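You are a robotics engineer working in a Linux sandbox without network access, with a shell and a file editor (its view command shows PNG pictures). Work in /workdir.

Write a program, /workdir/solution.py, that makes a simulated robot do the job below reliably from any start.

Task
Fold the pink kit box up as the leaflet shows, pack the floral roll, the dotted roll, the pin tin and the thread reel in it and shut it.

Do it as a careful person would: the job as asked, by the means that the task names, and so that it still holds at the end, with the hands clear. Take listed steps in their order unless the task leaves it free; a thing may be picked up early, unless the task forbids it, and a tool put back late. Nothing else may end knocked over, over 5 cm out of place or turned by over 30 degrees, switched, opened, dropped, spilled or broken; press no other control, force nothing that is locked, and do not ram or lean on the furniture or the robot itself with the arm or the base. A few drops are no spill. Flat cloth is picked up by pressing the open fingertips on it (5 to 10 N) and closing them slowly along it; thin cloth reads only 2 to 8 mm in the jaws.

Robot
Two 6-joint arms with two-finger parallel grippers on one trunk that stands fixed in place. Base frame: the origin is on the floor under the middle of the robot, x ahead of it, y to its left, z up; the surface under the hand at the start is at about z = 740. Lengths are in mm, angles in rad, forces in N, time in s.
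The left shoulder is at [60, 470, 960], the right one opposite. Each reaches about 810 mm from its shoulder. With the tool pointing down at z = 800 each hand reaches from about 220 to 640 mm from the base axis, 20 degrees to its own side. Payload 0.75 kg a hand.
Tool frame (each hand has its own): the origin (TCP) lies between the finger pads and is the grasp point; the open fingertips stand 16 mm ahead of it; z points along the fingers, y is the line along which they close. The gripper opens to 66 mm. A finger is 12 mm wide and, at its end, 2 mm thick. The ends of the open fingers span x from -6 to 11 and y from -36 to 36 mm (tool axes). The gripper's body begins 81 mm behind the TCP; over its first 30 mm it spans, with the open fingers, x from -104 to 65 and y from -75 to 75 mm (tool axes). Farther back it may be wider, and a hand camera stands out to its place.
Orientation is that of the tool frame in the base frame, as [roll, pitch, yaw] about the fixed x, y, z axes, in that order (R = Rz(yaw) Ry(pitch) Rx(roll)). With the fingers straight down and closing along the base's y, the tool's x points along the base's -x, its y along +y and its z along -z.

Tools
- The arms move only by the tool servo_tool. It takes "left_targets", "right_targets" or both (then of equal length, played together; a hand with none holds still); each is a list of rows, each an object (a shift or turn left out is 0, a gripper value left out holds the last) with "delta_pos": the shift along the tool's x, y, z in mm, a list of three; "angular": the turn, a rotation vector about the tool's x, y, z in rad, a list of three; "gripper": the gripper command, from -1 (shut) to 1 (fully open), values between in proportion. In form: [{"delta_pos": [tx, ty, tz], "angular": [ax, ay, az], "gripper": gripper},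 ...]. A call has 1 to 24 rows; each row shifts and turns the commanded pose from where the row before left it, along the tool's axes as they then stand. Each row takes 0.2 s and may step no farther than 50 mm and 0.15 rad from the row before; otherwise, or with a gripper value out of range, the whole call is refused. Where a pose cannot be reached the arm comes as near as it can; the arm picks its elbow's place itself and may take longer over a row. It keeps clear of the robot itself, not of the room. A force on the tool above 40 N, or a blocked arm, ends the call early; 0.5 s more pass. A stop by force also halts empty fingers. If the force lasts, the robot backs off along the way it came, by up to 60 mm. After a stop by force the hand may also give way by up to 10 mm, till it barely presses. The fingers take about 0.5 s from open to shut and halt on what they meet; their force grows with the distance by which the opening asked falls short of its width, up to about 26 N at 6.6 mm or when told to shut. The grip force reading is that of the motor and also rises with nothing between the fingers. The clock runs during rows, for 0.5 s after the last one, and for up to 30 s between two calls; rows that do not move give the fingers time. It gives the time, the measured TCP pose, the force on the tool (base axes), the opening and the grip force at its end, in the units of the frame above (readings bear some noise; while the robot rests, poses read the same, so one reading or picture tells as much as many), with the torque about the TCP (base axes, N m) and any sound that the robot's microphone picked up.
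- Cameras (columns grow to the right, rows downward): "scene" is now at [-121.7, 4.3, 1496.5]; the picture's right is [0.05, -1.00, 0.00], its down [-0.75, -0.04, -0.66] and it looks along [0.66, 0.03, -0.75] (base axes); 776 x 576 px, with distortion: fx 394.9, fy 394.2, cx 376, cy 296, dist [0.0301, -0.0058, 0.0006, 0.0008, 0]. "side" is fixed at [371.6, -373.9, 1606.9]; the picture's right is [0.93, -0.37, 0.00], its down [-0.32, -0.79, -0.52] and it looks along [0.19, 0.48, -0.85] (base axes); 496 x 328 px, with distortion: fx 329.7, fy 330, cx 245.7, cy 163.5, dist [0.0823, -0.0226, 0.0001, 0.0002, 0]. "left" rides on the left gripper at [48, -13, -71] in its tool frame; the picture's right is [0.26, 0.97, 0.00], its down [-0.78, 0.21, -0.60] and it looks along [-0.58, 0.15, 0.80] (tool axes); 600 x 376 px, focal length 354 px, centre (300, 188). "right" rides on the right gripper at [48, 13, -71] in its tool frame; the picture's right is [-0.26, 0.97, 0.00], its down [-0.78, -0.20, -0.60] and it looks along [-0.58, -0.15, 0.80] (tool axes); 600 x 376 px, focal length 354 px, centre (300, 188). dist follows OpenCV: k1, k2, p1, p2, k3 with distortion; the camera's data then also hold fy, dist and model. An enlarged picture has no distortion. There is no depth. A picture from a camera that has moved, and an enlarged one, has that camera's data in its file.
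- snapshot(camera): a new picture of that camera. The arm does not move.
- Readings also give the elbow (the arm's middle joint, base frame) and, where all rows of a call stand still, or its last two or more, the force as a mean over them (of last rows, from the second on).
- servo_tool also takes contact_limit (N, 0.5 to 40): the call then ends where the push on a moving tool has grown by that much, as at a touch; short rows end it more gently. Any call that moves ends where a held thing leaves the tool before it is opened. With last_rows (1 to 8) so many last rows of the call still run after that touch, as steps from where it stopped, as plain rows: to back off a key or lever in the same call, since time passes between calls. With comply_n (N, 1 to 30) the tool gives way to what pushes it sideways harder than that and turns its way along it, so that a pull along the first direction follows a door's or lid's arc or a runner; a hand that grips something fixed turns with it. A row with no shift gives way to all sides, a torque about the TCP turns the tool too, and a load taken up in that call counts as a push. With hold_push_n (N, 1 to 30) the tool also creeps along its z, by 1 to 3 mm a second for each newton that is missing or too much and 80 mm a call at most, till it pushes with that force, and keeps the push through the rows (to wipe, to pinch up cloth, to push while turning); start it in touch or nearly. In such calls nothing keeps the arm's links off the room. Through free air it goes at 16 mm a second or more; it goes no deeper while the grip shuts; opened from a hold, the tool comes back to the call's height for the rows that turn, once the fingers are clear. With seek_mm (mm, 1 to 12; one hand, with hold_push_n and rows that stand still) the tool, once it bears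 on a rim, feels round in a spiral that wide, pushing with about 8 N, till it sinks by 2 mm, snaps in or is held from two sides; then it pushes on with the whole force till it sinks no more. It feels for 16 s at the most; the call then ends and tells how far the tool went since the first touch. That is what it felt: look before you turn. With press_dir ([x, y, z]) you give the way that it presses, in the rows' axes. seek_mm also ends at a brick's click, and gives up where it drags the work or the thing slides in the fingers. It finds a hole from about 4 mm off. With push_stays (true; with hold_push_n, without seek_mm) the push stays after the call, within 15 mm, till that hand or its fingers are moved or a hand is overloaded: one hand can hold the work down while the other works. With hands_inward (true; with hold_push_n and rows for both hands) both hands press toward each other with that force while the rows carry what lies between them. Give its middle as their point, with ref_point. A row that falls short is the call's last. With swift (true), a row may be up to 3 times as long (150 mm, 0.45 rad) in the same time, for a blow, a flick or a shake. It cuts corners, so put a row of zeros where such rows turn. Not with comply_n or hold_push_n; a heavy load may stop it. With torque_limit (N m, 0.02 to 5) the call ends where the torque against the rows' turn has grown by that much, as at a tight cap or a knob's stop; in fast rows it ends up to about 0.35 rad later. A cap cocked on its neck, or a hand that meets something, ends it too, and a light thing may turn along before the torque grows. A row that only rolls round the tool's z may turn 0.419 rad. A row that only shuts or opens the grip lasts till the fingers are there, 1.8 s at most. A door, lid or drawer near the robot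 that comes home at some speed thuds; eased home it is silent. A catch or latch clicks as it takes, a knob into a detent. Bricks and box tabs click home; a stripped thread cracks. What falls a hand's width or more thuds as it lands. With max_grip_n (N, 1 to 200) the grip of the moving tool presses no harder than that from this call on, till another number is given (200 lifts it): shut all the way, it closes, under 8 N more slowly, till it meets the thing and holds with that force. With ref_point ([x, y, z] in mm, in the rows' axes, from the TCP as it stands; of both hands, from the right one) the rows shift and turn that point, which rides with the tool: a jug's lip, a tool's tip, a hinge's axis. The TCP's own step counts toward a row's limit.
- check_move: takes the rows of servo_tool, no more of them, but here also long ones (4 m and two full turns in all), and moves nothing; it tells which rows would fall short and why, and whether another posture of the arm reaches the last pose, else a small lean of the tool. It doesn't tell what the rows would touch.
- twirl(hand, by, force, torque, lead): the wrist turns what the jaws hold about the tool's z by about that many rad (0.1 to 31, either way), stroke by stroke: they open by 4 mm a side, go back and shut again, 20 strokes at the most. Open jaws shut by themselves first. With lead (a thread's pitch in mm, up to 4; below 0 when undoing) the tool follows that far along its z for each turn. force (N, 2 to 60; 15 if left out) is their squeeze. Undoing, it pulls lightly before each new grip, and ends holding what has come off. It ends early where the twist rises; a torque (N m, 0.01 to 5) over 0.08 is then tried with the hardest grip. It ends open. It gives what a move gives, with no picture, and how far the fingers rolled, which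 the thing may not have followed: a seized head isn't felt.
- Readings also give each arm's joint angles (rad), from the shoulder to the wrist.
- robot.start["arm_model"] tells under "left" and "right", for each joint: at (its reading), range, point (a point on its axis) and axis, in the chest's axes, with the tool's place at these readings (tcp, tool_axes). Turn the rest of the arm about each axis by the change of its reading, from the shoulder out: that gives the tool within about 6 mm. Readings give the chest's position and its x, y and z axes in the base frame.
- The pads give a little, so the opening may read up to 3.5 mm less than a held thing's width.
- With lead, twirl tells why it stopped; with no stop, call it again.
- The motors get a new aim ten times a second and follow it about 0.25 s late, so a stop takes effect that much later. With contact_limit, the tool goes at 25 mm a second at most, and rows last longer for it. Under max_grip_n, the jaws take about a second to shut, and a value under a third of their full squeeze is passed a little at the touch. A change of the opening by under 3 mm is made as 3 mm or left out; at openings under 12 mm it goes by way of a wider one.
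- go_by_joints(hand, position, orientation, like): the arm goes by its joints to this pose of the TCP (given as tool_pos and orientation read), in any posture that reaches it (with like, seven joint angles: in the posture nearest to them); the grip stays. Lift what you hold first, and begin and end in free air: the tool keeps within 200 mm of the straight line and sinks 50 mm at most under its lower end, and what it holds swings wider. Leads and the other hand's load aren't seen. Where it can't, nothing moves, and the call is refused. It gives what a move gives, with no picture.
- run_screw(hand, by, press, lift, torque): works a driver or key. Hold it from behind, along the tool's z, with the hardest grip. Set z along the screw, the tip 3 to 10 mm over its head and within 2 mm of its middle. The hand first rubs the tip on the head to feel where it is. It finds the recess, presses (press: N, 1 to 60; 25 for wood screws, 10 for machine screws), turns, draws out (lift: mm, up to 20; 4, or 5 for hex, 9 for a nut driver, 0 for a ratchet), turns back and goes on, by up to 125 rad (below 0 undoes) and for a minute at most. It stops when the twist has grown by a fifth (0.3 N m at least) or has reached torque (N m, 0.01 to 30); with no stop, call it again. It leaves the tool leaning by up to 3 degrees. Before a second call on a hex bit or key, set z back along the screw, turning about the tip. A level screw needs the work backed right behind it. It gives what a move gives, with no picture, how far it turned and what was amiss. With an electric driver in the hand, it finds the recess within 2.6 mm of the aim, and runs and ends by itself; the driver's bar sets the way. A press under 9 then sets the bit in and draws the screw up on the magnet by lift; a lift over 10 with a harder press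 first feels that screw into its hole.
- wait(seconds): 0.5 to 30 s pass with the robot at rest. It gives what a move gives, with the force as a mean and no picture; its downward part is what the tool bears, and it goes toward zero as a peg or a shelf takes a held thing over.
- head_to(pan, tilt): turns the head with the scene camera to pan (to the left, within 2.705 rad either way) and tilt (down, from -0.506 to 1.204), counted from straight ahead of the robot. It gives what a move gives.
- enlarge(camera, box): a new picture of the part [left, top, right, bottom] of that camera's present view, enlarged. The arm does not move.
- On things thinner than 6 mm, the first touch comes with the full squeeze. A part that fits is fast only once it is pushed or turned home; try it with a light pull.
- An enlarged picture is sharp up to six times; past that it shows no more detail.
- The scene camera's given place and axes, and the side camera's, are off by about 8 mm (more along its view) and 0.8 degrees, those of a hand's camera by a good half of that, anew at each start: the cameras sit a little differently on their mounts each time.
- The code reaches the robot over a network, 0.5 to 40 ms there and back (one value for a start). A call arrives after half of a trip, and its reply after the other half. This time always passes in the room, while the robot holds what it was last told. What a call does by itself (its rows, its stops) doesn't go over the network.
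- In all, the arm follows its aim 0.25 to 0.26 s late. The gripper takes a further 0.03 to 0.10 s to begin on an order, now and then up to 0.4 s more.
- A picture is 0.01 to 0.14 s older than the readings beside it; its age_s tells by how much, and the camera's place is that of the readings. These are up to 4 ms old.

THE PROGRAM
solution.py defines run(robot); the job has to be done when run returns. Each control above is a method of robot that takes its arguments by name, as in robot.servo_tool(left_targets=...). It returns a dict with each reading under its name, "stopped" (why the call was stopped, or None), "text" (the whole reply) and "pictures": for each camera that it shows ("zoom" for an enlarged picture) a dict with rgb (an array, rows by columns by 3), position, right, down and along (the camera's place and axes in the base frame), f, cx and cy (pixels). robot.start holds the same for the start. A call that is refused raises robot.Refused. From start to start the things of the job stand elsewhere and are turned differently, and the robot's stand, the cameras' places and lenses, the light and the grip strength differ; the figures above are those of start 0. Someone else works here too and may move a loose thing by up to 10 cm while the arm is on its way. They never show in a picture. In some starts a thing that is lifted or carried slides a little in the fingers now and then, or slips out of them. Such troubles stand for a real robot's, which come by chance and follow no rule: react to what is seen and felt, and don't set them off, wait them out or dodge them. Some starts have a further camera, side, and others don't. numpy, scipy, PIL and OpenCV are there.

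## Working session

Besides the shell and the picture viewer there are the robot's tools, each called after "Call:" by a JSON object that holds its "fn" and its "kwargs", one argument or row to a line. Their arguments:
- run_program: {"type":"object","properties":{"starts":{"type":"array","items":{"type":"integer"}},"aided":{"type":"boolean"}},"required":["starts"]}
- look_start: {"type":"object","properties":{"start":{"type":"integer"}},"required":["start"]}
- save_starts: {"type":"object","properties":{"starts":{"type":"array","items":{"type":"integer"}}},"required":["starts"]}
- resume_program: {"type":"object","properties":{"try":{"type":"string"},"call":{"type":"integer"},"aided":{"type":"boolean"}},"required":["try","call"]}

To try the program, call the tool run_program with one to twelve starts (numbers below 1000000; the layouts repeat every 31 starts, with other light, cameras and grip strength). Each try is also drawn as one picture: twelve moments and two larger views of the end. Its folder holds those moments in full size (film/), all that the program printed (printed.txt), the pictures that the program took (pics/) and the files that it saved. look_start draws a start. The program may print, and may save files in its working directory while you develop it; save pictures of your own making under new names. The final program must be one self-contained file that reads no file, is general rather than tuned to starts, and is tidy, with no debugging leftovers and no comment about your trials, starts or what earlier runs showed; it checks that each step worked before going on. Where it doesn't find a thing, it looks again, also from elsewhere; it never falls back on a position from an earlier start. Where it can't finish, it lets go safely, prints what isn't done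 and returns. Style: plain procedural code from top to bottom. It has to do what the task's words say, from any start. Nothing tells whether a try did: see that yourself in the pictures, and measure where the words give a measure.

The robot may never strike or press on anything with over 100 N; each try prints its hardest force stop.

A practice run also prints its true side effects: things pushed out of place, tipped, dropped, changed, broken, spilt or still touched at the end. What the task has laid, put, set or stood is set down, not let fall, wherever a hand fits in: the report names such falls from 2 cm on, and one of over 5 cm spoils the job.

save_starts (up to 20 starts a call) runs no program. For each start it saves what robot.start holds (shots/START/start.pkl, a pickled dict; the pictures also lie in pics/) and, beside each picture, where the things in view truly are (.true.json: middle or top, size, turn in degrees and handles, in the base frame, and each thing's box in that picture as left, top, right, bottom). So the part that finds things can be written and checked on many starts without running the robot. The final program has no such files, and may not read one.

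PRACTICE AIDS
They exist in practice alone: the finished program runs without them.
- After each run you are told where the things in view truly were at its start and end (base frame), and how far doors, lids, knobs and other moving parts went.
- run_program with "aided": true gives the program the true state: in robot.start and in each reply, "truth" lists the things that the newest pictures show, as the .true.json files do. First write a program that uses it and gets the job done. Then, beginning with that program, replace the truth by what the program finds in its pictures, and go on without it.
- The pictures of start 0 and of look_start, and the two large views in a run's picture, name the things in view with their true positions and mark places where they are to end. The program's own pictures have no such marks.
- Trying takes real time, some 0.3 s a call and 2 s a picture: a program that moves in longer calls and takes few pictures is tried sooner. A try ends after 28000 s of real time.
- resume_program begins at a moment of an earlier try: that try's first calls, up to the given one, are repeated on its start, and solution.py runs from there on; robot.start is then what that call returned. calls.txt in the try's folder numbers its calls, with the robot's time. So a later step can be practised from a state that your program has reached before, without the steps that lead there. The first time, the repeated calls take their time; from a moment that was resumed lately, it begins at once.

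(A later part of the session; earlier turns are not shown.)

```bash
cd /workdir/src; cat e_fold.py
```

```text
# ---------------------------------------------------------------- folding with one hand

PRESS = 21.         # N with which the inner fingertip holds the card down
TILT = 44.          # how far the hand tips in one stroke, at most


def inner_tip(side, w, t):
    return TIP - [0, side * (w / 2 + (2.5 if t > 0 else 0)), 0]


def stance(side, foot, az, t, w, press=0., pull=0., width=None):
    """The hand stands on its inner fingertip at foot. The other finger is w further out toward az, raised by the tilt t."""
    at = foot - heading(az) * (2.5 if t > 0 else 0)
    return touch(at, down(az - 90 * side, t, az), -press * UP - pull * heading(az), width, inner_tip(side, w, t))


def footing(h, side, az, t):
    """Where the inner fingertip stands."""
    p, R = pose(h)
    return p + R @ inner_tip(side, opening(h), t) + heading(az) * (2.5 if t > 0 else 0)


def reach_of(name):
    """From a panel's crease to its outer edge; the wall top counts with the inner wall."""
    _, pivot, out, outline = PANELS[name]
    return 50.8 if name == 'wall top' else np.max((np.array(outline) - pivot) @ out)


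def choose_foot(h, name, inside, stances, shunned=()):
    """Where along a crease to stand, so far inside it, and on which finger, for a list of tilts and openings."""
    _, (u, v), (du, dv), _ = PANELS[name]
    az, spread, options = azimuth(along(du, dv)), 25 if 'side' in name or 'flap' in name else 11, []
    for k in range(-2, 3):
        foot = spot(u - du * inside + dv * k * spread, v - dv * inside - du * k * spread, CARD)
        for side in (1, -1):
            poses = [stance(side, foot, az, t, w) for t, w in stances]
            cost = strain(h, poses + [raised(poses[-1], 60)]) + abs(k) / 5 + list(shunned).count(k) / 2
            options.append((cost + IMPOSSIBLE * (foot[0] < S.near + 5 and S.near > 255), k, side, foot, az))
    return min(options, key=lambda x: x[0])


def stand_on(h, side, foot, az, t, w):
    """Bring the inner fingertip down on the card; gives where it stands."""
    travel(h, stance(side, foot + 62 * UP, az, t, w), 95, w)
    go(h, stance(side, foot + 5 * UP, az, t, w), 16, 1)
    trim(h)
    play({h: [stance(side, foot + 2 * UP, az, t, w), stance(side, foot, az, t, w, 6), stance(side, foot, az, t, w, 11)]}, 1)
    S.trim[h][2] = 0
    height = footing(h, side, az, t)[2]
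    if height > foot[2] + 8:
        raise Stopped('the fingertip stands too high')
    return np.r_[foot[:2], height]


def grazing_tilt(h, side, foot, az, w):
    """The tilt at which the outer fingertip all but touches the table, felt by standing on that finger."""
    tip, at, R = TIP + [0, side * (w / 2 + 2.5), 0], foot + heading(az) * (w + 2.5), down(az - 90 * side, -6, az)
    play({h: [touch(at + UP, R, tip=tip)] + [touch(at - CARD * UP, R, -f * UP, tip=tip) for f in (6, 11)]}, 1)
    p, R = pose(h)
    tilt = -deg(np.arcsin((foot[2] - (p + R @ tip)[2] - .4) / (w + 2.5)))
    debug('   grazing %.1f' % tilt)  #D
    return np.clip(tilt, -4.5, -.5)


def bear_down(h, side, foot, az, t, w):
    """Load the inner fingertip. Gives the force to ask for, so that the arm reads as it should."""
    play({h: [stance(side, foot, az, t, w, press) for press in (8, PRESS)]}, 2)
    debug('   bears %.0f' % S.r[h + '_force'][2])  #D
    return PRESS + np.clip(PRESS + 7 - S.r[h + '_force'][2], -5, 9)


def step_off(h, side, foot, az, tries=2):
    """Ease the load, open the jaws, and rise inward to where the hand's camera looks down along the crease."""
    try:
        play({h: [step(*aimed(h), S.wrench[h] * .55)] * 2})
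        t = deg(np.arcsin(aimed(h)[1][:, 2] @ heading(az)))
        foot, S.trim[h] = np.r_[footing(h, side, az, t)[:2], foot[2]], np.zeros(3)
        widths = [opening(h), *ramp(opening(h), 65.5, 5), 65.5]
        path = [stance(side, foot, az, t, w, 12, 0, before) for before, w in zip(widths, widths[1:])]
        path += [stance(side, foot, az, t, 65.5, press) for press in (7, 0)]
        path += [stance(side, foot + z * UP - heading(az) * x, az, t, 65.5) for x, z in ((0, 4), (3, 11), (8, 27), (10, 48))]
        lookouts = [stance(side, foot + 105 * UP - heading(az) * 10, az, tilt, 65.5) for tilt in (8, 20, t)]
        lookout = min(lookouts, key=lambda x: strain(h, [x]) >= IMPOSSIBLE)
        play({h: path + line(path[-1], lookout, 25)}, 1, max_grip_n=200)
    except Stopped:
        if not tries or aimed(h)[0][2] > TABLE + 45:
            raise
        step_off(h, side, foot, az, tries - 1)


def edge_from_foot(length, d, a, t):
    """A panel's outer edge at the angle a, from the inner fingertip d inside its crease: along the jaws, and up the fingers."""
    a, t = rad(a), rad(t)
    x, z = length * np.cos(a) + 1.5 * np.sin(a) + d, length * np.sin(a) - 1.5 * np.cos(a) - 1.5
    return x * np.cos(t) + z * np.sin(t), z * np.cos(t) - x * np.sin(t)


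def stroke(h, name, goal, hold, shunned):
    """Fold a panel further up, to the angle goal at most.

    One fingertip holds the card down inside the crease. The other finger bites on the panel's edge and lifts it as
    the hand tips. A panel that is steep enough is then pushed on by the jaws till it lies against that finger."""
    length, a = reach_of(name), max(0, S.ang[name])
    steep = a > 36 and goal > 112
    top = min(TILT, goal - 93) if steep else TILT
    d = min(58.5 - length * np.cos(rad(a)), 14 if a < 20 else 22)
    w = edge_from_foot(length, d, a, -3)[0]
    wide = min(65.5, w + 6)
    level = -2.2 if a < 6 else -1.7
    def lift(d):
        angles, depth = np.arange(0, 135, .5), edge_from_foot(length, d, a, level)[1]
        way = [(t, angles[np.argmin(abs(edge_from_foot(length, d, angles, t)[1] - depth) + 99 * (angles > t + 75))])
               for t in ramp(level + 2, top, 3.5)]
        return [(t, edge_from_foot(length, d, x, t)[0]) for k, (t, x) in enumerate(way) if k < 6 or x <= goal]
    cost, k, side, foot, az = choose_foot(h, name, d, [(level, wide)] + lift(d)[::-4][::-1], shunned)
    debug('stroke', name, 'from %.0f goal %.0f cost %.1f at %d' % (a, goal, cost, k))  #D
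    shunned.append(k)
    if cost >= IMPOSSIBLE:
        raise Stopped('the %s is out of reach' % name)
    foot = stand_on(h, side, foot, az, 0 if a < 3 else level, wide)
    try:
        if a < 3:
            level = grazing_tilt(h, side, foot, az, wide)
        press = bear_down(h, side, foot, az, level, wide)
        at = lambda t, w, width=None: stance(side, foot, az, t, w, press, 5 if a < 12 else 3, width)
        play({h: [at(level, wide), at(level, w, w - 5)]}, 4, max_grip_n=7)
        show(h, 'bite %.1f' % w, side, foot, az)  #D
        d += np.clip(opening(h) - w, -4, 3)
        way = lift(d)
        if a < 12:
            w = min(opening(h), w + 3)
            play({h: [at(level + t, w, w - 9) for t in (0, 0, .4, .8, 1.3, 2)]}, 1, max_grip_n=14)
            play({h: [at(t, w) for t, w in way[:5]]})
            show(h, 'lift', side, foot, az)  #D
            if S.r[h + '_gripper_force'] > 3:
                play({h: [at(t, w, w - 10) for t, w in way[5:]]}, 1, max_grip_n=11)
        else:
            if steep:
                way += [(top, w) for w in ramp(way[-1][1], edge_from_foot(length, d, top + 84, top)[0], 3)]
            play({h: [at(t, w, max(12, w - 7)) for t, w in way]}, 1, max_grip_n=10)
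        show(h, 'top %.1f' % way[-1][1], side, foot, az)  #D
        if hold and (steep or S.r[h + '_gripper_force'] > 3):
            call('wait', seconds=hold)
        peek(name)  #D
    finally:
        step_off(h, side, foot, az)


def fold_over(h, name, goal, hold, shunned):
    """Fold a steep panel right over. The inner fingertip stands beyond its reach; the outer one leads it down."""
    length, a = reach_of(name), S.ang[name]
    d = min(length + 5, 61 - length * np.cos(rad(a)))
    arc = [(d + 28 * np.cos(x) + 1.5 * np.sin(x), 28 * np.sin(x) - 1.5 * np.cos(x) - 2.5) for x in rad(ramp(72, goal, 6))]
    way = through([(0, 65), (azimuth(arc[0]), min(65, np.hypot(*arc[0]) + max(0, 85 - a) / 4))], [5, 4])
    way += [(azimuth(tip), np.hypot(*tip)) for tip in arc[1:]]
    cost, k, side, foot, az = choose_foot(h, name, d, way[::3], shunned)
    debug('fold over', name, 'from %.0f goal %.0f cost %.1f at %d' % (a, goal, cost, k))  #D
    shunned.append(k)
    if cost >= IMPOSSIBLE:
        raise Stopped('the %s is out of reach' % name)
    foot = stand_on(h, side, foot, az, 0, 65.5)
    try:
        press = bear_down(h, side, foot, az, 0, 65.5)
        at = lambda t, w, width=None: stance(side, foot, az, t, w, press, 0, width)
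        play({h: [at(t, w, w - 2) for t, w in way]}, 2, max_grip_n=200)
        show(h, 'over', side, foot, az)  #D
        call('wait', seconds=hold)
        peek(name)  #D
        play({h: [at(t, w, w) for t, w in way[:np.argmax([t for t, _ in way]) - 1:-2]]})
    finally:
        step_off(h, side, foot, az)


def raise_panel(name, least, best):
    """Work a side, a wing or the flap up with the left hand till it stays at the angle least or more; best is the aim."""
    shunned = []
    for _ in range(12):
        a = S.ang[name]
        if a >= least:
            return
        if name not in SIDES:
            bring_to_station(20)
        goal = best / S.keep
        if 'wing' in name and a >= 47:
            goal = min(goal, 172)
            done = attempt(fold_over, 'left', name, goal, 10, shunned)
        else:
            goal = min(goal, TILT + 93)
            done = attempt(stroke, 'left', name, goal + 14 * ('flap' in name), 10 * (a > 36 and 'flap' not in name), shunned)
        look({name: (max(0, a - 12), min(130, a + 70))}, ['left'])
        if S.ang[name] > a + 10:
            shunned.clear()
        if done and a > 36 and S.ang[name] > max(a + 10, 62) and 'flap' not in name:
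            S.keep = np.clip(S.ang[name] / goal, .5, .85)
    if S.ang[name] < least - 8:
        raise Unfinished('the %s would not stay up' % name)


# ---------------------------------------------------------------- sliding the box

def side_grip(name, v, r, lean, flip, angle=None, box=None):
    """The jaws across a raised side, r from its crease; the fingers lean along the wall."""
    F, t = placed(name, {name: angle or S.ang[name]}, box)
    s = PANELS[name][2][0]
    z, y = F @ [-s * np.cos(rad(lean)), np.sin(rad(lean)), 0], flip * F[:, 2]
    return touch(t + F @ [s * (101.5 + r), v, 0], np.stack([np.cross(y, z), y, z], 1))


def grip_card(h, above, goal):
    """Come down round a standing panel and shut the jaws on it."""
    travel(h, above, width=36)
    go(h, goal, 14, 1)
    trim(h)
    jaws(h, 0, 4, max_grip_n=200)
    debug('   card %.1f' % opening(h), pose(h)[0] - aimed(h)[0])  #D
    if not .7 < opening(h) < 7:
        raise Stopped('no card between the fingers')


def slides(station):
    """Ways for the box to a station, as lists of places: straight, or with a turn where there is room, whole or half."""
    start, middle = S.box, lambda yaw: rz(yaw)[:2, :2] @ [0, 63]
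    for turn in {-start[2], -start[2] + 2 * np.pi * np.sign(start[2]) * (abs(start[2]) > 2.4)}:
        goal = np.r_[station, start[2] + turn]
        yield 0, [start, goal]
        for at in np.mgrid[320:481:40, 120:401:40].reshape(2, -1).T:
            spin = [np.r_[at - middle(yaw), yaw] for yaw in np.linspace(start[2], goal[2], 7)]
            yield 0, [start] + spin + [goal]
            if abs(turn) > .7:
                yield 1500, [start] + spin[:4]


def slide_is_clear(boxes):
    """Whether the box stays on the table and off the things and the leaflet."""
    things = np.vstack([solid(name, place, [.5], 1.25) for name, place in S.things.items()])
    flat, (front, right, left) = np.vstack([x[3] for x in PANELS.values()]), S.leaflet
    risks = []
    for box in boxes:
        x, y = (flat @ rz(box[2])[:2, :2].T + box[:2]).T
        touched = panel_at(((things - [*box[:2], 0]) @ rz(box[2]))[:, :2]) > 0
        risks.append([touched.sum(), np.max((x - front + 15) * (y > right) * (y < left)), S.near + 45 - x.mean(), S.near + 30 - box[0]])
    return np.all(risks <= np.maximum(risks[0], 0))


def slide_box(station):
    """Take a raised side by its faces and slide the box toward a station."""
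    ways = sorted(((extra + norm(np.diff(way, axis=0) * [1, 1, 60]).sum(), way) for extra, way in slides(station)), key=lambda x: x[0])
    grips = [(name, v, lean, flip) for name in SIDES if S.ang[name] > 55 for v in (0, 45, -45) for lean in (0, -20) for flip in (1, -1)]
    options = []
    for length, way in ways:
        boxes = through(way, [20, 20, .075])
        if len(options) < 12 and slide_is_clear(boxes):
            poses = lambda name, v, lean, flip: [side_grip(name, v, 24, lean, flip, box=box) for box in boxes[:-1:4] + boxes[-1:]]
            cost, grip = min((strain('left', poses(*grip)) + abs(grip[1]) / 90 - grip[2] / 30, grip) for grip in grips)
            options += [(cost + length / 200, grip, boxes)] * int(cost < IMPOSSIBLE)
    if not options:
        raise Unfinished('there is no way to slide the box to where both hands reach it')
    cost, (name, v, lean, flip), boxes = min(options, key=lambda x: x[0])
    debug('slide cost %.1f' % cost, name, v, lean, flip, len(boxes), boxes[len(boxes) // 2], boxes[-1])  #D
    grip_card('left', side_grip(name, v, 62, lean, flip), side_grip(name, v, 24, lean, flip))
    path = [side_grip(name, v, 24, lean, flip, box=box) for box in boxes]
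    try:
        play({'left': path}, 2)
    finally:
        p, R = aimed('left')
        S.box = boxes[np.argmin([norm(x[0] - p) + 50 * norm(logv(R.T @ x[1])) for x in path])]
    jaws('left', 45)
    play({'left': [side_grip(name, v, r, lean, flip) for r in (35, 55, 85, 120)]}, 1)


def bring_to_station(slack=18, aside=0):
    """See that the box lies square to the robot where both hands reach it, or so far to the left, with the table clear."""
    station = S.station + [0, aside]
    for _ in range(6):
        S.box[2] = wrap(S.box[2])
        if norm(S.box[:2] - station) < slack and abs(S.box[2]) < rad(slack / 3):
            return
        clear_station()
        attempt(slide_box, station)
        look({name: (20, 104) for name in SIDES if name in S.bent and S.ang[name] > 20}, ['left'])
        park()
    raise Unfinished('the box could not be brought to where both hands reach it')


def fold_sides():
    """Raise the side that is easier to reach, then the other; the box can be slid by a raised side."""
    S.station = np.array([np.clip(S.near + 102, 400, 408), 60.])
    def effort(name):
        cost, _, _, foot, _ = choose_foot('left', name, 14, [(-3, 65), (20, 55), (TILT, 50)])
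        return cost + abs(norm(foot[:2] - shoulder('left')[:2]) - 380) / 100
    for _ in range(4):
        for name in sorted(SIDES, key=effort):
            if S.ang[name] < 68 and effort(name) > 3.2 and max(S.ang[side] for side in SIDES) > 55:
                bring_to_station(30, 170)
            raise_panel(name, 68, 86)
            checkpoint('side%d' % (1 + (min(S.ang[side] for side in SIDES) > 55)))  #D
        clear_station()
        bring_to_station(9)
        if min(S.ang[name] for name in SIDES) > 64:
            return
    raise Unfinished('the sides would not stay up')
```

```bash
cd /workdir/src; cat f_two.py
```

```text
# ---------------------------------------------------------------- the ears

def clamp_side(h, name, v, leans, force=18., flips=(1, -1)):
    """Hold a raised side by its faces and press it on the table."""
    def cost(lean, flip):
        poses = [side_grip(name, v, r, lean, flip) for r in (20, 62)]
        lowest = np.min((poses[0][0] + HULL @ poses[0][1].T)[:, 2]) - TABLE
        return strain(h, poses) + leans.index(lean) / 2 + max(0, 55 - lowest) / 8
    lean, flip = min(((lean, flip) for lean in leans for flip in flips), key=lambda x: cost(*x))
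    debug('clamp', name, 'cost %.1f' % cost(lean, flip), lean, flip)  #D
    p, R = side_grip(name, v, 20, lean, flip)[:2]
    grip_card(h, side_grip(name, v, 62, lean, flip), (p, R))
    play({h: [touch(p + R @ TIP, R, -f * UP) for f in np.linspace(0, force, 4)]}, 1)
    return lambda angle: side_grip(name, v, 20, lean, flip, angle)[:2]


def ear_path(name, R, angles):
    """The shut fingers lead an ear round its crease."""
    _, (u, v), (_, out), _ = PANELS[name]
    finger = np.array([[x * (5 + .34 * s), y * (2.55 + .42 * s), -s] for x in (1, -1) for y in (1, -1) for s in (0, 20)]) @ R.T
    path = []
    for a in angles:
        F, t = placed(name, {name: a})
        path.append(touch(t + F @ [np.sign(u) * 126.5, v + out * 33, -CARD / 2 - np.max(finger @ F[:, 2])], R, 2 * F[:, 2]))
    return path


def sweep_ear(h, name, goal):
    """Lead an ear round to the angle goal, let the crease set, and come away."""
    start, az = S.ang[name] - 28, azimuth(spot(*PANELS[name][1]) - shoulder(h))
    def cost(R):
        path = ear_path(name, R, np.linspace(start, goal, 6))
        return strain(h, path + [raised(path[3], 70)]) + 3 * (1 + R[2, 2]) + max(0, 60 - gap(h, path)) / 10
    R = min((down(az + yaw, lean, az + sway) for yaw in (0, 30, -30, 60, -60, 90, -90)
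             for lean, sway in ((0, 0), (10, 0), (20, 0), (30, 0), (20, 30 * -SIGN[h]), (30, 30 * -SIGN[h]))), key=cost)
    debug('ear', name, 'goal %.0f cost %.1f lean %.0f' % (goal, cost(R), deg(np.arccos(-R[2, 2]))))  #D
    travel(h, ear_path(name, R, [start])[0], width=0, still=1)
    trim(h)
    play({h: ear_path(name, R, ramp(start, goal, 9))}, 1)
    call('wait', seconds=10)
    peek(name)  #D
    path = ear_path(name, R, ramp(goal, goal * S.keep - 14, 10))
    above = raised(path[-1], 60)
    play({h: path + line(path[-1], above, 20) + line(above, (above[0] + along(0, 50 * SIGN[h], 25), R))})


def fold_ear(name, least, best):
    """One hand holds the side, the other turns its ear in."""
    h, side = 'left' if 'back' in name else 'right', PANELS[name][0]
    clamp_side(other(h), side, *((-55, (24, 42, 48)) if h == 'left' else (15, (-25, -32))))
    goal = best / S.keep - (4 if h == 'left' else 10)
    for _ in range(3):
        if S.ang[name] < least:
            sweep_ear(h, name, min(goal, 160))
            S.ang[name] = best
            look({name: (0, 125)}, HANDS)
            goal += np.clip(best - S.ang[name], 0, 10) * (S.ang[name] > 55)
    lift_off(other(h), 70, 36)


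def fold_ears():
    calibrate('right', 4)
    for name, best in (('left back ear', 89), ('right back ear', 91), ('right front ear', 89), ('left front ear', 89)):
        for _ in range(4):
            if S.ang[name] < 78 and not attempt(fold_ear, name, 78, best):
                park()
                side = PANELS[name][0]
                look({name: (0, 125), side: (20, 104)})
                if S.ang[side] < 60 and all(S.ang[ear] < 20 for ear in NAMES if PANELS[ear][0] == side):
                    fold_sides()
                bring_to_station()
        if S.ang[name] < 70:
            raise Unfinished('the %s would not stay in' % name)
        if name.endswith('right back ear'):
            park('right')


# ---------------------------------------------------------------- the front

FRONT = ('front wall', 'wall top', 'inner wall')


def straddle(v, z, lean, w, finger, force=(0, 0), width=None, u=-22):
    """The right hand with its jaws along v, w apart. One finger (+1 inner, -1 outer) has its tip at v, z."""
    yaw = deg(S.box[2])
    R = rotv(along(rad(lean), 0)) @ down(yaw, np.interp(lean, [6, 28], [30, 0]), yaw)
    return touch(spot(u, v, z), R, along(0, *force), width, TIP + [0, finger * w / 2, 0])


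def hold_base():
    """The left hand presses the box's floor on the table."""
    az = deg(S.box[2]) - 100
    R, at = down(az + 45, 40, az), spot(0, 48, CARD + 3.2)
    travel('left', touch(at + 8 * UP, R), 120, 0, 1)
    trim('left')
    play({'left': [touch(at + 3 * UP, R)] + [touch(at, R, -f * UP) for f in np.linspace(0, 21, 5)]}, 1)


def scoop_front():
    """The right hand's outer finger goes under the front's lifted edge and scoops it up till the front wall stands."""
    hold_base()
    way = [(-184, 2.5, 38, 0), (-165, 2.5, 38, 1), (-157, 18, 38, 1), (-142, 36, 36, 1), (-118, 44, 32, 3), (-95, 44, 29, 5), (-81, 41, 28, 5)]
    travel('right', straddle(-184, 11, 38, 65, -1), width=66, still=1)
    trim('right')
    play({'right': [straddle(v, z, lean, 65, -1, (f, 0)) for v, z, lean, f in through(way, [6, 5, 5])]}, 1)
    call('wait', seconds=6)
    peek('front wall')  #D
    back = [(-80, 41, 28), (-120, 50, 30), (-175, 72, 35), (-195, 80, 35)]
    play({'right': [straddle(v, z, lean, 65, -1) for v, z, lean in through(back, [9, 9, 5])]})
    lift_off('left', 100)


def roll_step(wall, roll, lean, radius, squeeze):
    """The inner fingertip on the inner wall, which is rolled over by an angle; the outer finger backs the front wall."""
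    top = min(66, roll / 2)
    angles = dict(zip(FRONT, (wall, top, roll - top)))
    F, t = placed('inner wall', angles, np.zeros(3))
    tip, normal = (t + F @ [0, -128.4 - radius, -CARD / 2])[1:], F[1:, 2]
    F, t = placed('front wall', angles, np.zeros(3))
    corner, face = (t + F @ [0, -123, -CARD / 2])[1:], F[1:, 2]
    out, up = -heading(lean)[:2], heading(lean + 90)[:2]
    tip = tip + out * 2.5 * (normal @ out < 0)
    w = min(56, max((corner - tip) @ face / (out @ face), (corner - tip) @ (out - .11 * up))) if roll > 50 else 56
    force = normal * np.interp(roll, [15, 30, 120], [50, 150, 250]) / radius
    return straddle(tip[0], tip[1] - TABLE, lean, w, 1, (max(force[0], 0), force[1]), w - squeeze, np.interp(roll, [20, 120], [-22, -38]))


def pinch(lean, w=10, width=None, force=(2, 0)):
    """The right hand's jaws low down round the double wall, well to the left, to leave room for the other hand."""
    return straddle(-78.5, 15, lean, w, -1, force, width, -38)


def roll_in():
    """The left hand holds a side upright, as a stop for the front wall. The right rolls the inner wall over and pinches it in."""
    h, wall, roll = 'right', S.ang['front wall'], S.ang['wall top'] + S.ang['inner wall']
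    grip = clamp_side('left', 'right side', 20, (-28,), 21, (1,))
    play({'left': [touch(p + R @ TIP, R, along(-3, 0, -21)) for p, R in map(grip, ramp(S.ang['right side'], 94, 4))]}, 1)
    way = [(89, 60, 35, 35, 0), (89, 90, 35, 36, 0), (89, 120, 25, 36, 2), (89, 150, 5, 35, 3)]
    if roll < 60:
        way = [(wall - 12, roll, 35, 30, 0), (89, max(20, roll), 35, 32, 0)] + way
        first = roll_step(*way[0])
        path = line((first[0] + along(0, -22, 0), first[1]), first, 8)
    else:
        way = [(89, min(roll, 115), 32, 36, 0)] + way[2:]
        path = [straddle(v, 26, 42, 65, -1, (6 * (v > -100), 0), 65) for v in ramp(-150, -79, 6)]
        path += line(path[-1], roll_step(*way[0]), 4, path[-1][2])
    travel(h, path[0], width=path[0][3] or 56, still=1)
    trim(h)
    play({h: path + [roll_step(*x) for x in through(way, [5, 8, 5, 5])]}, 1, max_grip_n=200)
    note(h, 'rolled')  #D
    play({h: [pinch(lean, 26) for lean in (0, -5)]}, 1)
    play({h: [pinch(lean, w, w - 8) for lean, w in ((-3, 22), (0, 18), (2, 15), (2, 8))]}, 2)
    for _ in range(4):
        note(h, 'pinched')  #D
        if opening(h) < 11:
            return
        play({h: [pinch(lean, opening(h)) for lean in (-3, -7, -2, 3, 7)]}, 2)
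    raise Stopped('the inner wall sticks')


def on_wall_top(v, z, force=0):
    """The left hand's shut fingers over the wall top, beside the right hand."""
    yaw = deg(S.box[2])
    return touch(spot(80, v, z), down(yaw + 55, 23, yaw - 90), along(0, -force / 8, -force), 0)


def press_wall_top(v):
    """The left hand presses on the wall top, while the right one rocks its pinch and eases it, by turns."""
    play({'left': line(aimed('left'), on_wall_top(v, 70), 25)}, 1)
    S.ang.update(zip(FRONT, (90, 66, 114)))
    read_box([scene_view(np.vstack(outlines())), hand_view('left')], {}, (20, 10, 6, 3))
    compare({})  #D
    play({'left': [on_wall_top(v, z) for z in (63, 58)]}, 1)
    trim('left')
    play({'left': [on_wall_top(v, 53)] + [on_wall_top(v, 49, force) for force in (3, 10, 18, 25)]}, 1)
    note('left', 'pressed')  #D
    rock = lambda lean, width=0: pinch(lean, 10, width, (1, -3))
    for _ in range(5):
        if S.clicks or pose('left')[0][2] < aimed('left')[0][2] - 7:
            break
        play({'right': [rock(lean) for lean in (1, 1, -2, -5)]}, 1, max_grip_n=200)
        note('right', 'rocked')  #D
        play({'right': [rock(lean) for lean in (-5, -5, -5, -5, -2, 1)]}, max_grip_n=5)
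        note('right', 'eased')  #D
    play({'right': [rock(-2, 13 if S.clicks else 0)]}, 2, max_grip_n=200)
    play({'left': [on_wall_top(v, 49, 27 if S.clicks else 22)]}, 3)
    note('left', 'done')  #D
    play({'left': [on_wall_top(v, 49, force) for force in (16, 6, 0)] + [on_wall_top(v, 58)]})


def lock_front():
    """Roll the inner wall in and press it down till its tabs click into their slots."""
    S.clicks = 0
    roll_in()
    play({'right': [pinch(0, force=(0, -1))]}, 1)
    lift_off('left', 45, 36)
    S.trim['left'] = np.zeros(3)
    for v in (-71, -73, -69, -71):
        try:
            press_wall_top(v)
        except Stopped:
            jaws('right', 0, 3, max_grip_n=200)
            go('left', raised(aimed('left'), 30))
        if S.clicks:
            break
    go('left', (aimed('left')[0] + along(0, 20, 30), aimed('left')[1]))
    go('left', (aimed('left')[0] + along(-20, 150, 30), aimed('left')[1]))
    play({'right': [pinch(0, 10, 40, (0, 0))]}, 2, max_grip_n=200)
    go('right', raised(aimed('right'), 90), 22)


def fold_front():
    """Lift the front's edge, scoop the front wall up, and roll the inner wall in till its tabs click."""
    bring_to_station()
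    shunned, presses, S.bent = [], 0, set(SIDES + FRONT)
    for _ in range(16):
        wall, top, inner = (S.ang[name] for name in FRONT)
        if wall > 80 and top + inner > 150 and (S.clicks or presses > 3):
            S.ang.update({**dict(zip(FRONT, (89.5, 85, 94))), 'left front ear': 90, 'right front ear': 90})
            S.bent.clear()
            return
        bring_to_station(24)
        if wall > 30:
            checkpoint('raised%d' % _)  #D
            presses += attempt(lock_front)
            S.ang.update(zip(FRONT, (89, 85, 94) if S.clicks else (52, 38, 70)))
            park()
            look(dict(zip(FRONT, [(30, 100), (0, 100), (0, 115)])))
        elif 51 * np.sin(rad(wall + top)) + 45 * np.sin(rad(wall)) + 44 * np.sin(rad(inner)) > 3.5:
            attempt(scoop_front)
            look(dict(zip(FRONT, [(0, 90), (0, 40), (0, 30)])), ['right'])
        else:
            park('left')
            S.ang.update(dict.fromkeys(FRONT, 0.))
            attempt(stroke, 'right', 'wall top', 32, 8, shunned)
            look({'wall top': (0, 24)}, ['right'])
    raise Unfinished('the front wall would not lock')


def fold_wings():
    """The wings must stand in past upright. The flap stays half open, so that it will press on the front wall."""
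    for name in ('left lid wing', 'right lid wing'):
        raise_panel(name, 92, 100)
    raise_panel('lid flap', 44, 54)
    park()
```

```bash
cd /workdir/src; cat a_core.py
```

```text
"""Fold the pink kit box, pack the four things in it and shut it.

Lengths are in mm and forces in N. Joint angles and the box's yaw are in rad, all other angles in degrees.
The box's own axes are u (along its front) and v (from its front to its back)."""
import re
from types import SimpleNamespace

import cv2
import numpy as np
from scipy import ndimage as ndi
from scipy.linalg import block_diag
from scipy.optimize import least_squares
from scipy.spatial.transform import Rotation

rad, deg = np.radians, np.degrees
S = SimpleNamespace()       # what is known of the robot and the room


class Unfinished(Exception):
    """A step of the job could not be done."""


class Stopped(Exception):
    """A motion did not go as planned."""


# ---------------------------------------------------------------- geometry

UP = np.array([0., 0., 1.])
TABLE = 740.


def rotv(w):
    return cv2.Rodrigues(np.asarray(w, float))[0]


def logv(R):
    return Rotation.from_matrix(R).as_rotvec()


def ry(a):
    c, s = np.cos(a), np.sin(a)
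    return np.array([[c, 0, s], [0, 1, 0], [-s, 0, c]])


def rz(a):
    c, s = np.cos(a), np.sin(a)
    return np.array([[c, -s, 0], [s, c, 0], [0, 0, 1]])


def wrap(a):
    return (a + np.pi) % (2 * np.pi) - np.pi


def norm(v):
    return np.linalg.norm(v, axis=-1)


def heading(az):
    return np.array([np.cos(rad(az)), np.sin(rad(az)), 0])


def azimuth(v):
    return deg(np.arctan2(v[1], v[0]))


def down(yaw, tilt=0., toward=0.):
    """Fingers down, closing along the azimuth yaw + 90, then tipped to point toward an azimuth."""
    return rotv(rad(tilt) * heading(toward - 90)) @ rz(rad(yaw)) @ np.diag([-1., 1, -1])


def ramp(a, b, pace):
    return np.linspace(a, b, int(abs(b - a) / pace) + 2)[1:]


def through(points, pace):
    """Fill in a list of parameter rows; pace is the largest change per row for each parameter."""
    points = np.array(points, float)
    rows = [points[0]]
        n = int(np.max(abs(b - a)[:len(pace)] / pace)) + 1
        rows += [a + (b - a) * k / n for k in range(1, n + 1)]
    return rows


# ---------------------------------------------------------------- the arms

HANDS = ('left', 'right')
SIGN = {'left': 1, 'right': -1}
UPPER, FORE, HAND, CRANK = 305.94, 300.0, 199.8, 0.1974
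LIMITS = np.array([[-3.05, 3.05], [-1.81, 1.22], [0.035, 3.10], [-3.05, 3.05], [-1.83, 2.19], [-3.05, 3.05]])
GAIN = np.array([85, 250, 220, 45, 70, 20.])        # joint stiffness, N m / rad
PLATE_X, PLATE_Z = 180., 860.                       # front edge of the plate that carries the arms
TIP = np.array([2.5, 0, 16.])                       # between the fingertips, in the tool frame
NO_FORCE = np.zeros(6)
IMPOSSIBLE = 10.                                    # a cost from here on rules a choice out
HULL = np.array([[15, 76, -74], [-15, 76, -74], [15, -76, -74], [-15, -76, -74], [0, 76, -99], [0, -76, -99], [62, 0, -82],
                 [-105, 21, -115], [-105, -21, -115], [-80, 0, -96], [30, 0, -200], [-30, 0, -200], [0, 30, -200], [0, -30, -200]])
PALM = np.array([[0, 55, -87, 27], [0, -55, -87, 27], [0, 0, -87, 30], [50, 0, -82, 22], [-82, 0, -117, 36], [-40, 0, -115, 30],
                 [0, 0, -120, 48], [0, 0, -165, 45], [0, 0, -205, 45]])

# The calibration vector: per hand six joint offsets and its camera's shift and turn, then those of the scene camera.
FIRST = {'left': 0, 'right': 12, 'scene': 24}
DOUBT = np.r_[([.03] * 6 + [3.5, 3.5, 8] + [.006] * 3) * 2, 6, 6, 12, [.01] * 3]


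def other(h):
    return 'left' if h == 'right' else 'right'


def shoulder(h):
    return np.array([60., 470. * SIGN[h], 960.])


def offset(h):
    return S.cal[FIRST[h]:FIRST[h] + 6]


def links(h, q):
    """Tool position and rotation, elbow and wrist for the joint angles q."""
    F = rz(q[0]) @ ry(q[1] + q[2])
    R = F @ rz(q[3]) @ ry(q[4]) @ rz(q[5])
    elbow = shoulder(h) + UPPER * (rz(q[0]) @ ry(q[1] + CRANK))[:, 2]
    wrist = elbow + FORE * F[:, 2]
    return wrist + HAND * R[:, 2], R, elbow, wrist


def fk(h, q):
    return links(h, q)[:2]


def jacobian(h, q):
    p, R, e, w = links(h, q)
    s, A = shoulder(h), rz(q[0])
    F = A @ ry(q[1] + q[2])
    axes = np.array([UP, A[:, 1], A[:, 1], F[:, 2], (F @ rz(q[3]))[:, 1], R[:, 2]])
    return np.c_[np.cross(axes, p - np.array([s, s, e, w, w, w])), axes].T


def ik(h, p, R, seed=None):
    """Joint angles for a pose: nearest to the seed, or with the wrist unwound."""
    d = p - HAND * R[:, 2] - shoulder(h)
    waist = np.arctan2(d[1], d[0])
    bend = np.arccos(np.clip((d @ d - UPPER ** 2 - FORE ** 2) / (2 * UPPER * FORE), -1, 0.995))
    lift = np.arctan2(np.hypot(d[0], d[1]), d[2]) - np.arctan2(FORE * np.sin(bend), UPPER + FORE * np.cos(bend))
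    M = (rz(waist) @ ry(lift + bend)).T @ R
    w = np.array([np.arctan2(M[1, 2], M[0, 2]), np.arccos(np.clip(M[2, 2], -1, 1)), np.arctan2(M[2, 1], -M[2, 0])])
    if seed is not None:
        both = [seed[3:] + wrap(x - seed[3:]) for x in (w, w * [1, -1, 1] + [np.pi, 0, np.pi])]
        w = min(both, key=lambda x: np.abs(x - seed[3:]).sum())
    return np.r_[waist, lift - CRANK, bend + CRANK, w]


def strain(h, poses):
    """How awkward a run of poses is for an arm; impossible where it is out of reach or meets the plate or the leaflet."""
    q, worst = None, 0.
    front, right, left = S.leaflet
    for p, R in (x[:2] for x in poses):
        q = ik(h, p, R, q)
        reach = norm(p - HAND * R[:, 2] - shoulder(h))
        x, y, z = (p + HULL @ R.T).T
        inside = max(np.minimum(PLATE_X - x, PLATE_Z + 15 - z).max(), np.min([x - front, y - right, left - y], 0).max(), reach - 597)
        beyond = max(np.max(LIMITS[:, 0] + .05 - q), np.max(q - LIMITS[:, 1] + .05), .12 - q[4], inside / 100)
        awkward = abs(q[5]) + max(0, reach - 560) / 20 + 5 * max(0, .3 - q[4], q[1] - LIMITS[1, 1] + .2)
        worst = max(worst, IMPOSSIBLE + beyond if beyond > 0 else awkward)
    return worst


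def balls(h, q, width=0., fingers_only=False):
    """An arm as a set of balls: middle and radius."""
    p, R, e, w = links(h, q)
    hand = [[TIP[0], side * (width / 2 + 1 + .22 * s), TIP[2] - s, 7 + .33 * s] for s in (3, 13, 25, 40, 58) for side in (1, -1)]
    hand = np.array(hand) if fingers_only else np.vstack([hand, PALM])
    arm = [np.r_[a + (b - a) * t, 42] for a, b in ((w, e), (e, shoulder(h))) for t in np.linspace(.15, 1, 7) if not fingers_only]
    return np.vstack([np.c_[p + hand[:, :3] @ R.T, hand[:, 3]]] + arm)


def gap(h, poses):
    """The least room that a run of poses leaves to the other arm."""
    theirs = balls(other(h), S.aim[other(h)] + offset(other(h)), opening(other(h)))
    mine = np.vstack([balls(h, ik(h, *x[:2])) for x in poses])
    return np.min(norm(mine[:, None, :3] - theirs[:, :3]) - mine[:, 3:] - theirs[:, 3])


def joints(h):
    """The six joint readings, made to agree with the finer reading of the tool's position."""
    s = -SIGN[h]
    q = np.array(S.r[h + '_joint angles'])[[0, 1, 3, 4, 5, 6]] * [s, 1, 1, s, 1, s]
    return q + np.linalg.pinv(jacobian(h, q)[:3]) @ (S.r[h + '_tool_pos'] - fk(h, q)[0])


def pose(h):
    """Where the tool is."""
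    return fk(h, joints(h) + offset(h))


def aimed(h):
    """Where the tool was last meant to be."""
    return fk(h, S.aim[h] + offset(h))


def opening(h):
    return S.r[h + '_opening']


def lead(h, q, way, wrench):
    """How far the command must run ahead of soft joints, for friction, sag and a wanted wrench."""
    (p, R, e, w), J, s = links(h, q), jacobian(h, q), shoulder(h)
    pivots, sag = np.array([s, s, e, w, w, w]), np.zeros(6)
    for last, mass, at in ((1, .8, s + (e - s) * .65), (3, .9, (e + w) / 2), (5, .75, p + R @ [-15, 0, -115])):
        sag[:last + 1] += np.sum(J[3:].T * np.cross(at - pivots, [0, 0, -9.81e-3 * mass]), 1)[:last + 1]
    friction = way * ([5, 4, 7.5, 2.5, 1.8, 4.3] + abs(sag) * [0, 1.15, .2, 0, 0, 0])
    return (friction - sag * [0, 2.6, 3.4, 10, 12, 0] + [0, 0, 0, 0, 2, 0] + J.T @ wrench / GAIN) / 1000


# ---------------------------------------------------------------- motion

def call(name, **arguments):
    try:
        reply = getattr(S.robot, name)(**arguments)
    except S.robot.Refused as refusal:
        debug('REFUSED', name, refusal)  #D
        raise Stopped(str(refusal))
    listen(name, reply)  #D
    if 'left_tool_pos' in reply:
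        S.r = reply
    S.clicks += str(reply.get('heard')).count('click')
    return reply


def take_over(hands=HANDS):
    """Plan on from where the arms are, and make that their own commanded pose."""
    for h in hands:
        S.aim[h], S.cmd[h] = joints(h), joints(h)
        S.way[h], S.wrench[h], S.trim[h] = np.zeros(6), NO_FORCE, np.zeros(3)
        S.adrift.discard(h)
    for h in hands:
        q = S.aim[h] + lead(h, S.aim[h], S.way[h], NO_FORCE)
        p, R = fk(h, q)
        try:
            call('go_by_joints', hand=h, position=p.tolist(), orientation=Rotation.from_matrix(R).as_euler('xyz').tolist(),
                 like=list(S.r[h + '_joint angles']))
            S.cmd[h] = q
        except Stopped:
            pass


def step(p, R, wrench=NO_FORCE, width=None):
    """One row of a path: a tool pose, the wrench that the tool is to exert there, and the jaws' opening."""
    return np.asarray(p, float), R, wrench, width


def touch(at, R, force=(0, 0, 0), width=None, tip=TIP):
    """The step that has a point of the tool at a place, exerting a force."""
    return step(at - R @ tip, R, np.r_[force, np.cross(R @ tip, force)], width)


def command(h, row):
    """The joint angles to command for a step."""
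    p, R, wrench, _ = row
    q = ik(h, p, R, S.aim[h] + offset(h)) - offset(h)
    change = q - S.aim[h]
    if wrench.any():
        load = np.clip(jacobian(h, q).T @ wrench / 2000, -1, 1)
        S.way[h] = np.clip(load + change / .002, np.maximum(load, 0) - 1, np.minimum(load, 0) + 1)
    else:
        S.way[h] = np.clip(S.way[h] + change / 4e-4, -1, 1)
    S.aim[h], S.wrench[h] = q, wrench
    q = ik(h, p + S.trim[h], R, q + offset(h)) - offset(h)
    return q + lead(h, q, S.way[h], wrench)


def rows_for(paths, still):
    """The rows of servo_tool for a path of one hand or both, and the step that each row belongs to."""
    rows, steps = {h: [] for h in paths}, []
    for i in range(max(map(len, paths.values())) + still):
        wanted = {h: path[min(i, len(path) - 1)] for h, path in paths.items()}
        moves, parts = {}, 1
        for h in paths:
            before, S.cmd[h] = S.cmd[h], command(h, wanted[h])
            (p0, R0), (p1, R1) = fk(h, before), fk(h, S.cmd[h])
            d, w = moves[h] = R0.T @ (p1 - p0), logv(R0.T @ R1)
            parts = max(parts, int(max(norm(d) / 49, norm(w) / .147, abs(S.cmd[h] - before).max() / .22)) + 1)
        steps += [i] * parts
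        for h, (d, w) in moves.items():
            for k in range(parts):
                rows[h].append({'delta_pos': (rotv(-w * k / parts) @ d / parts).tolist(), 'angular': (w / parts).tolist()})
            if wanted[h][3] is not None:
                rows[h][-parts]['gripper'] = float(np.clip(wanted[h][3] / 33 - 1, -1, 1))
    return rows, steps


def play(paths, still=0, resumes=4, **options):
    """Run a path for one hand or both. Card that comes away from between the fingers is no reason to stop."""
    audit(paths)  #D
    loaded = any(S.wrench[h].any() for h in paths) or S.adrift & set(paths)
    rows, steps = rows_for(paths, still)
    for i in range(0, len(steps), 24):
        reply = call('servo_tool', **{h + '_targets': rows[h][i:i + 24] for h in rows}, **options)
        why = reply['stopped']
        if 'out of reach' in reply['text']:
            S.adrift |= set(rows)
            why = why or ('the arm fell short' if i + 24 < len(steps) - still else None)
        if not why:
            continue
        debug('STOP', why)  #D
        rest, trims = {h: [step(*aimed(h), S.wrench[h])] for h in HANDS}, dict(S.trim)
        take_over()
        row = re.search(r'row (\d+)', why)
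        if 'held thing' not in why or S.carrying or not row or not resumes:
            raise Stopped(why)
        done = steps[min(i + int(row[1]), len(steps) - 1)]
        rest.update({h: path[min(done, len(path) - 1):] for h, path in paths.items()})
        S.trim = trims
        return play(rest, still, resumes - 1, **options)
    for h in rows:
        (p, R), (p1, R1) = pose(h), aimed(h)
        if norm(p1 - p) > (12 if h in S.adrift and not loaded and not S.wrench[h].any() else 40) or norm(logv(R.T @ R1)) > .25:
            debug('ASTRAY', h, p, p1)  #D
            take_over()
            raise Stopped('the arm did not follow')


def line(a, b, pace=35., wrench=NO_FORCE):
    w = logv(a[1].T @ b[1])
    n = int(max(norm(b[0] - a[0]) / pace, norm(w) / .12)) + 1
    return [step(a[0] + (b[0] - a[0]) * t, a[1] @ rotv(w * t), wrench) for t in np.arange(1, n + 1) / n]


def go(h, goal, pace=35., still=0):
    play({h: line(aimed(h), goal, pace)}, still)


def jaws(h, width, still=2, **options):
    play({h: [step(*aimed(h), S.wrench[h], width)]}, still, **options)


def route(h, goal, height, width):
    """A path up to a free height, across with the wrist unwinding, and down to the goal."""
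    here, (p, R) = aimed(h), goal[:2]
    a, b = np.r_[here[0][:2], max(TABLE + height, here[0][2])], np.r_[p[:2], max(TABLE + height, p[2])]
    qa, qb = ik(h, a, here[1], S.aim[h] + offset(h)), ik(h, b, R)
    n = int(max(norm(b - a) / 42, norm((qb - qa)[3:]) / .135)) + 1
    across = [step(a + (b - a) * t, fk(h, qa + (qb - qa) * t)[1], width=width) for t in np.arange(1, n + 1) / n]
    return line(here, (a, here[1])) + across + line((b, R), (p, R), 30)


def travel(h, goal, height=110., width=None, still=0):
    take_over(S.adrift & {h})
    S.trim[h] = np.zeros(3)
    play({h: route(h, goal, height, width)}, still)


def trim(h):
    """Take up what the tool lacks of its aim in free air."""
    S.trim[h] = S.trim[h] + np.clip(aimed(h)[0] - pose(h)[0], -6, 6)


def raised(goal, rise):
    return goal[0] + rise * UP, goal[1]


def lift_off(h, rise=80, width=None):
    """Take the load off, open the jaws if told, and rise."""
    p, R = aimed(h)
    unload = [step(p, R, S.wrench[h] * k) for k in (.6, .3, 0)] + [step(p, R, width=width)] * (3 if width else 0)
    play({h: unload + line((p, R), (p + rise * UP, R), 20)})


def back_off():
    """After a stop: each hand that is down at the work lets go and draws back."""
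    S.carrying = False
    for h in HANDS:
        for _ in range(3):
            try:
                p, R = aimed(h)
                if p[2] < TABLE + 100:
                    play({h: [step(p, R, width=min(66, opening(h) + 18))]}, 2, max_grip_n=200)
                    go(h, (p - 25 * R[:, 2], R), 10)
                    go(h, (np.r_[(p - 25 * R[:, 2])[:2], TABLE + 125], R), 15)
                break
            except Stopped:
                pass


def attempt(action, *arguments):
    """Make a move, and back off if it is stopped. Tells whether it ran through."""
    try:
        action(*arguments)
        return True
    except Stopped:
        debug('FAILED', action.__name__, sys.exc_info()[1])  #D
        back_off()
        return False


def park(*hands, height=110.):
    """Put hands aside, out of each other's way and out of the scene camera's view."""
    take_over(S.adrift & set(hands or HANDS))
    goals = {h: (np.array([310., 440. if h == 'left' else -330., 930.]), down(0)) for h in hands or HANDS}
    paths = {h: route(h, goal, height, 66) for h, goal in goals.items() if norm(aimed(h)[0] - goal[0]) > 15}
    for h in paths:
        S.trim[h] = np.zeros(3)
    if paths:
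        play(paths)
```

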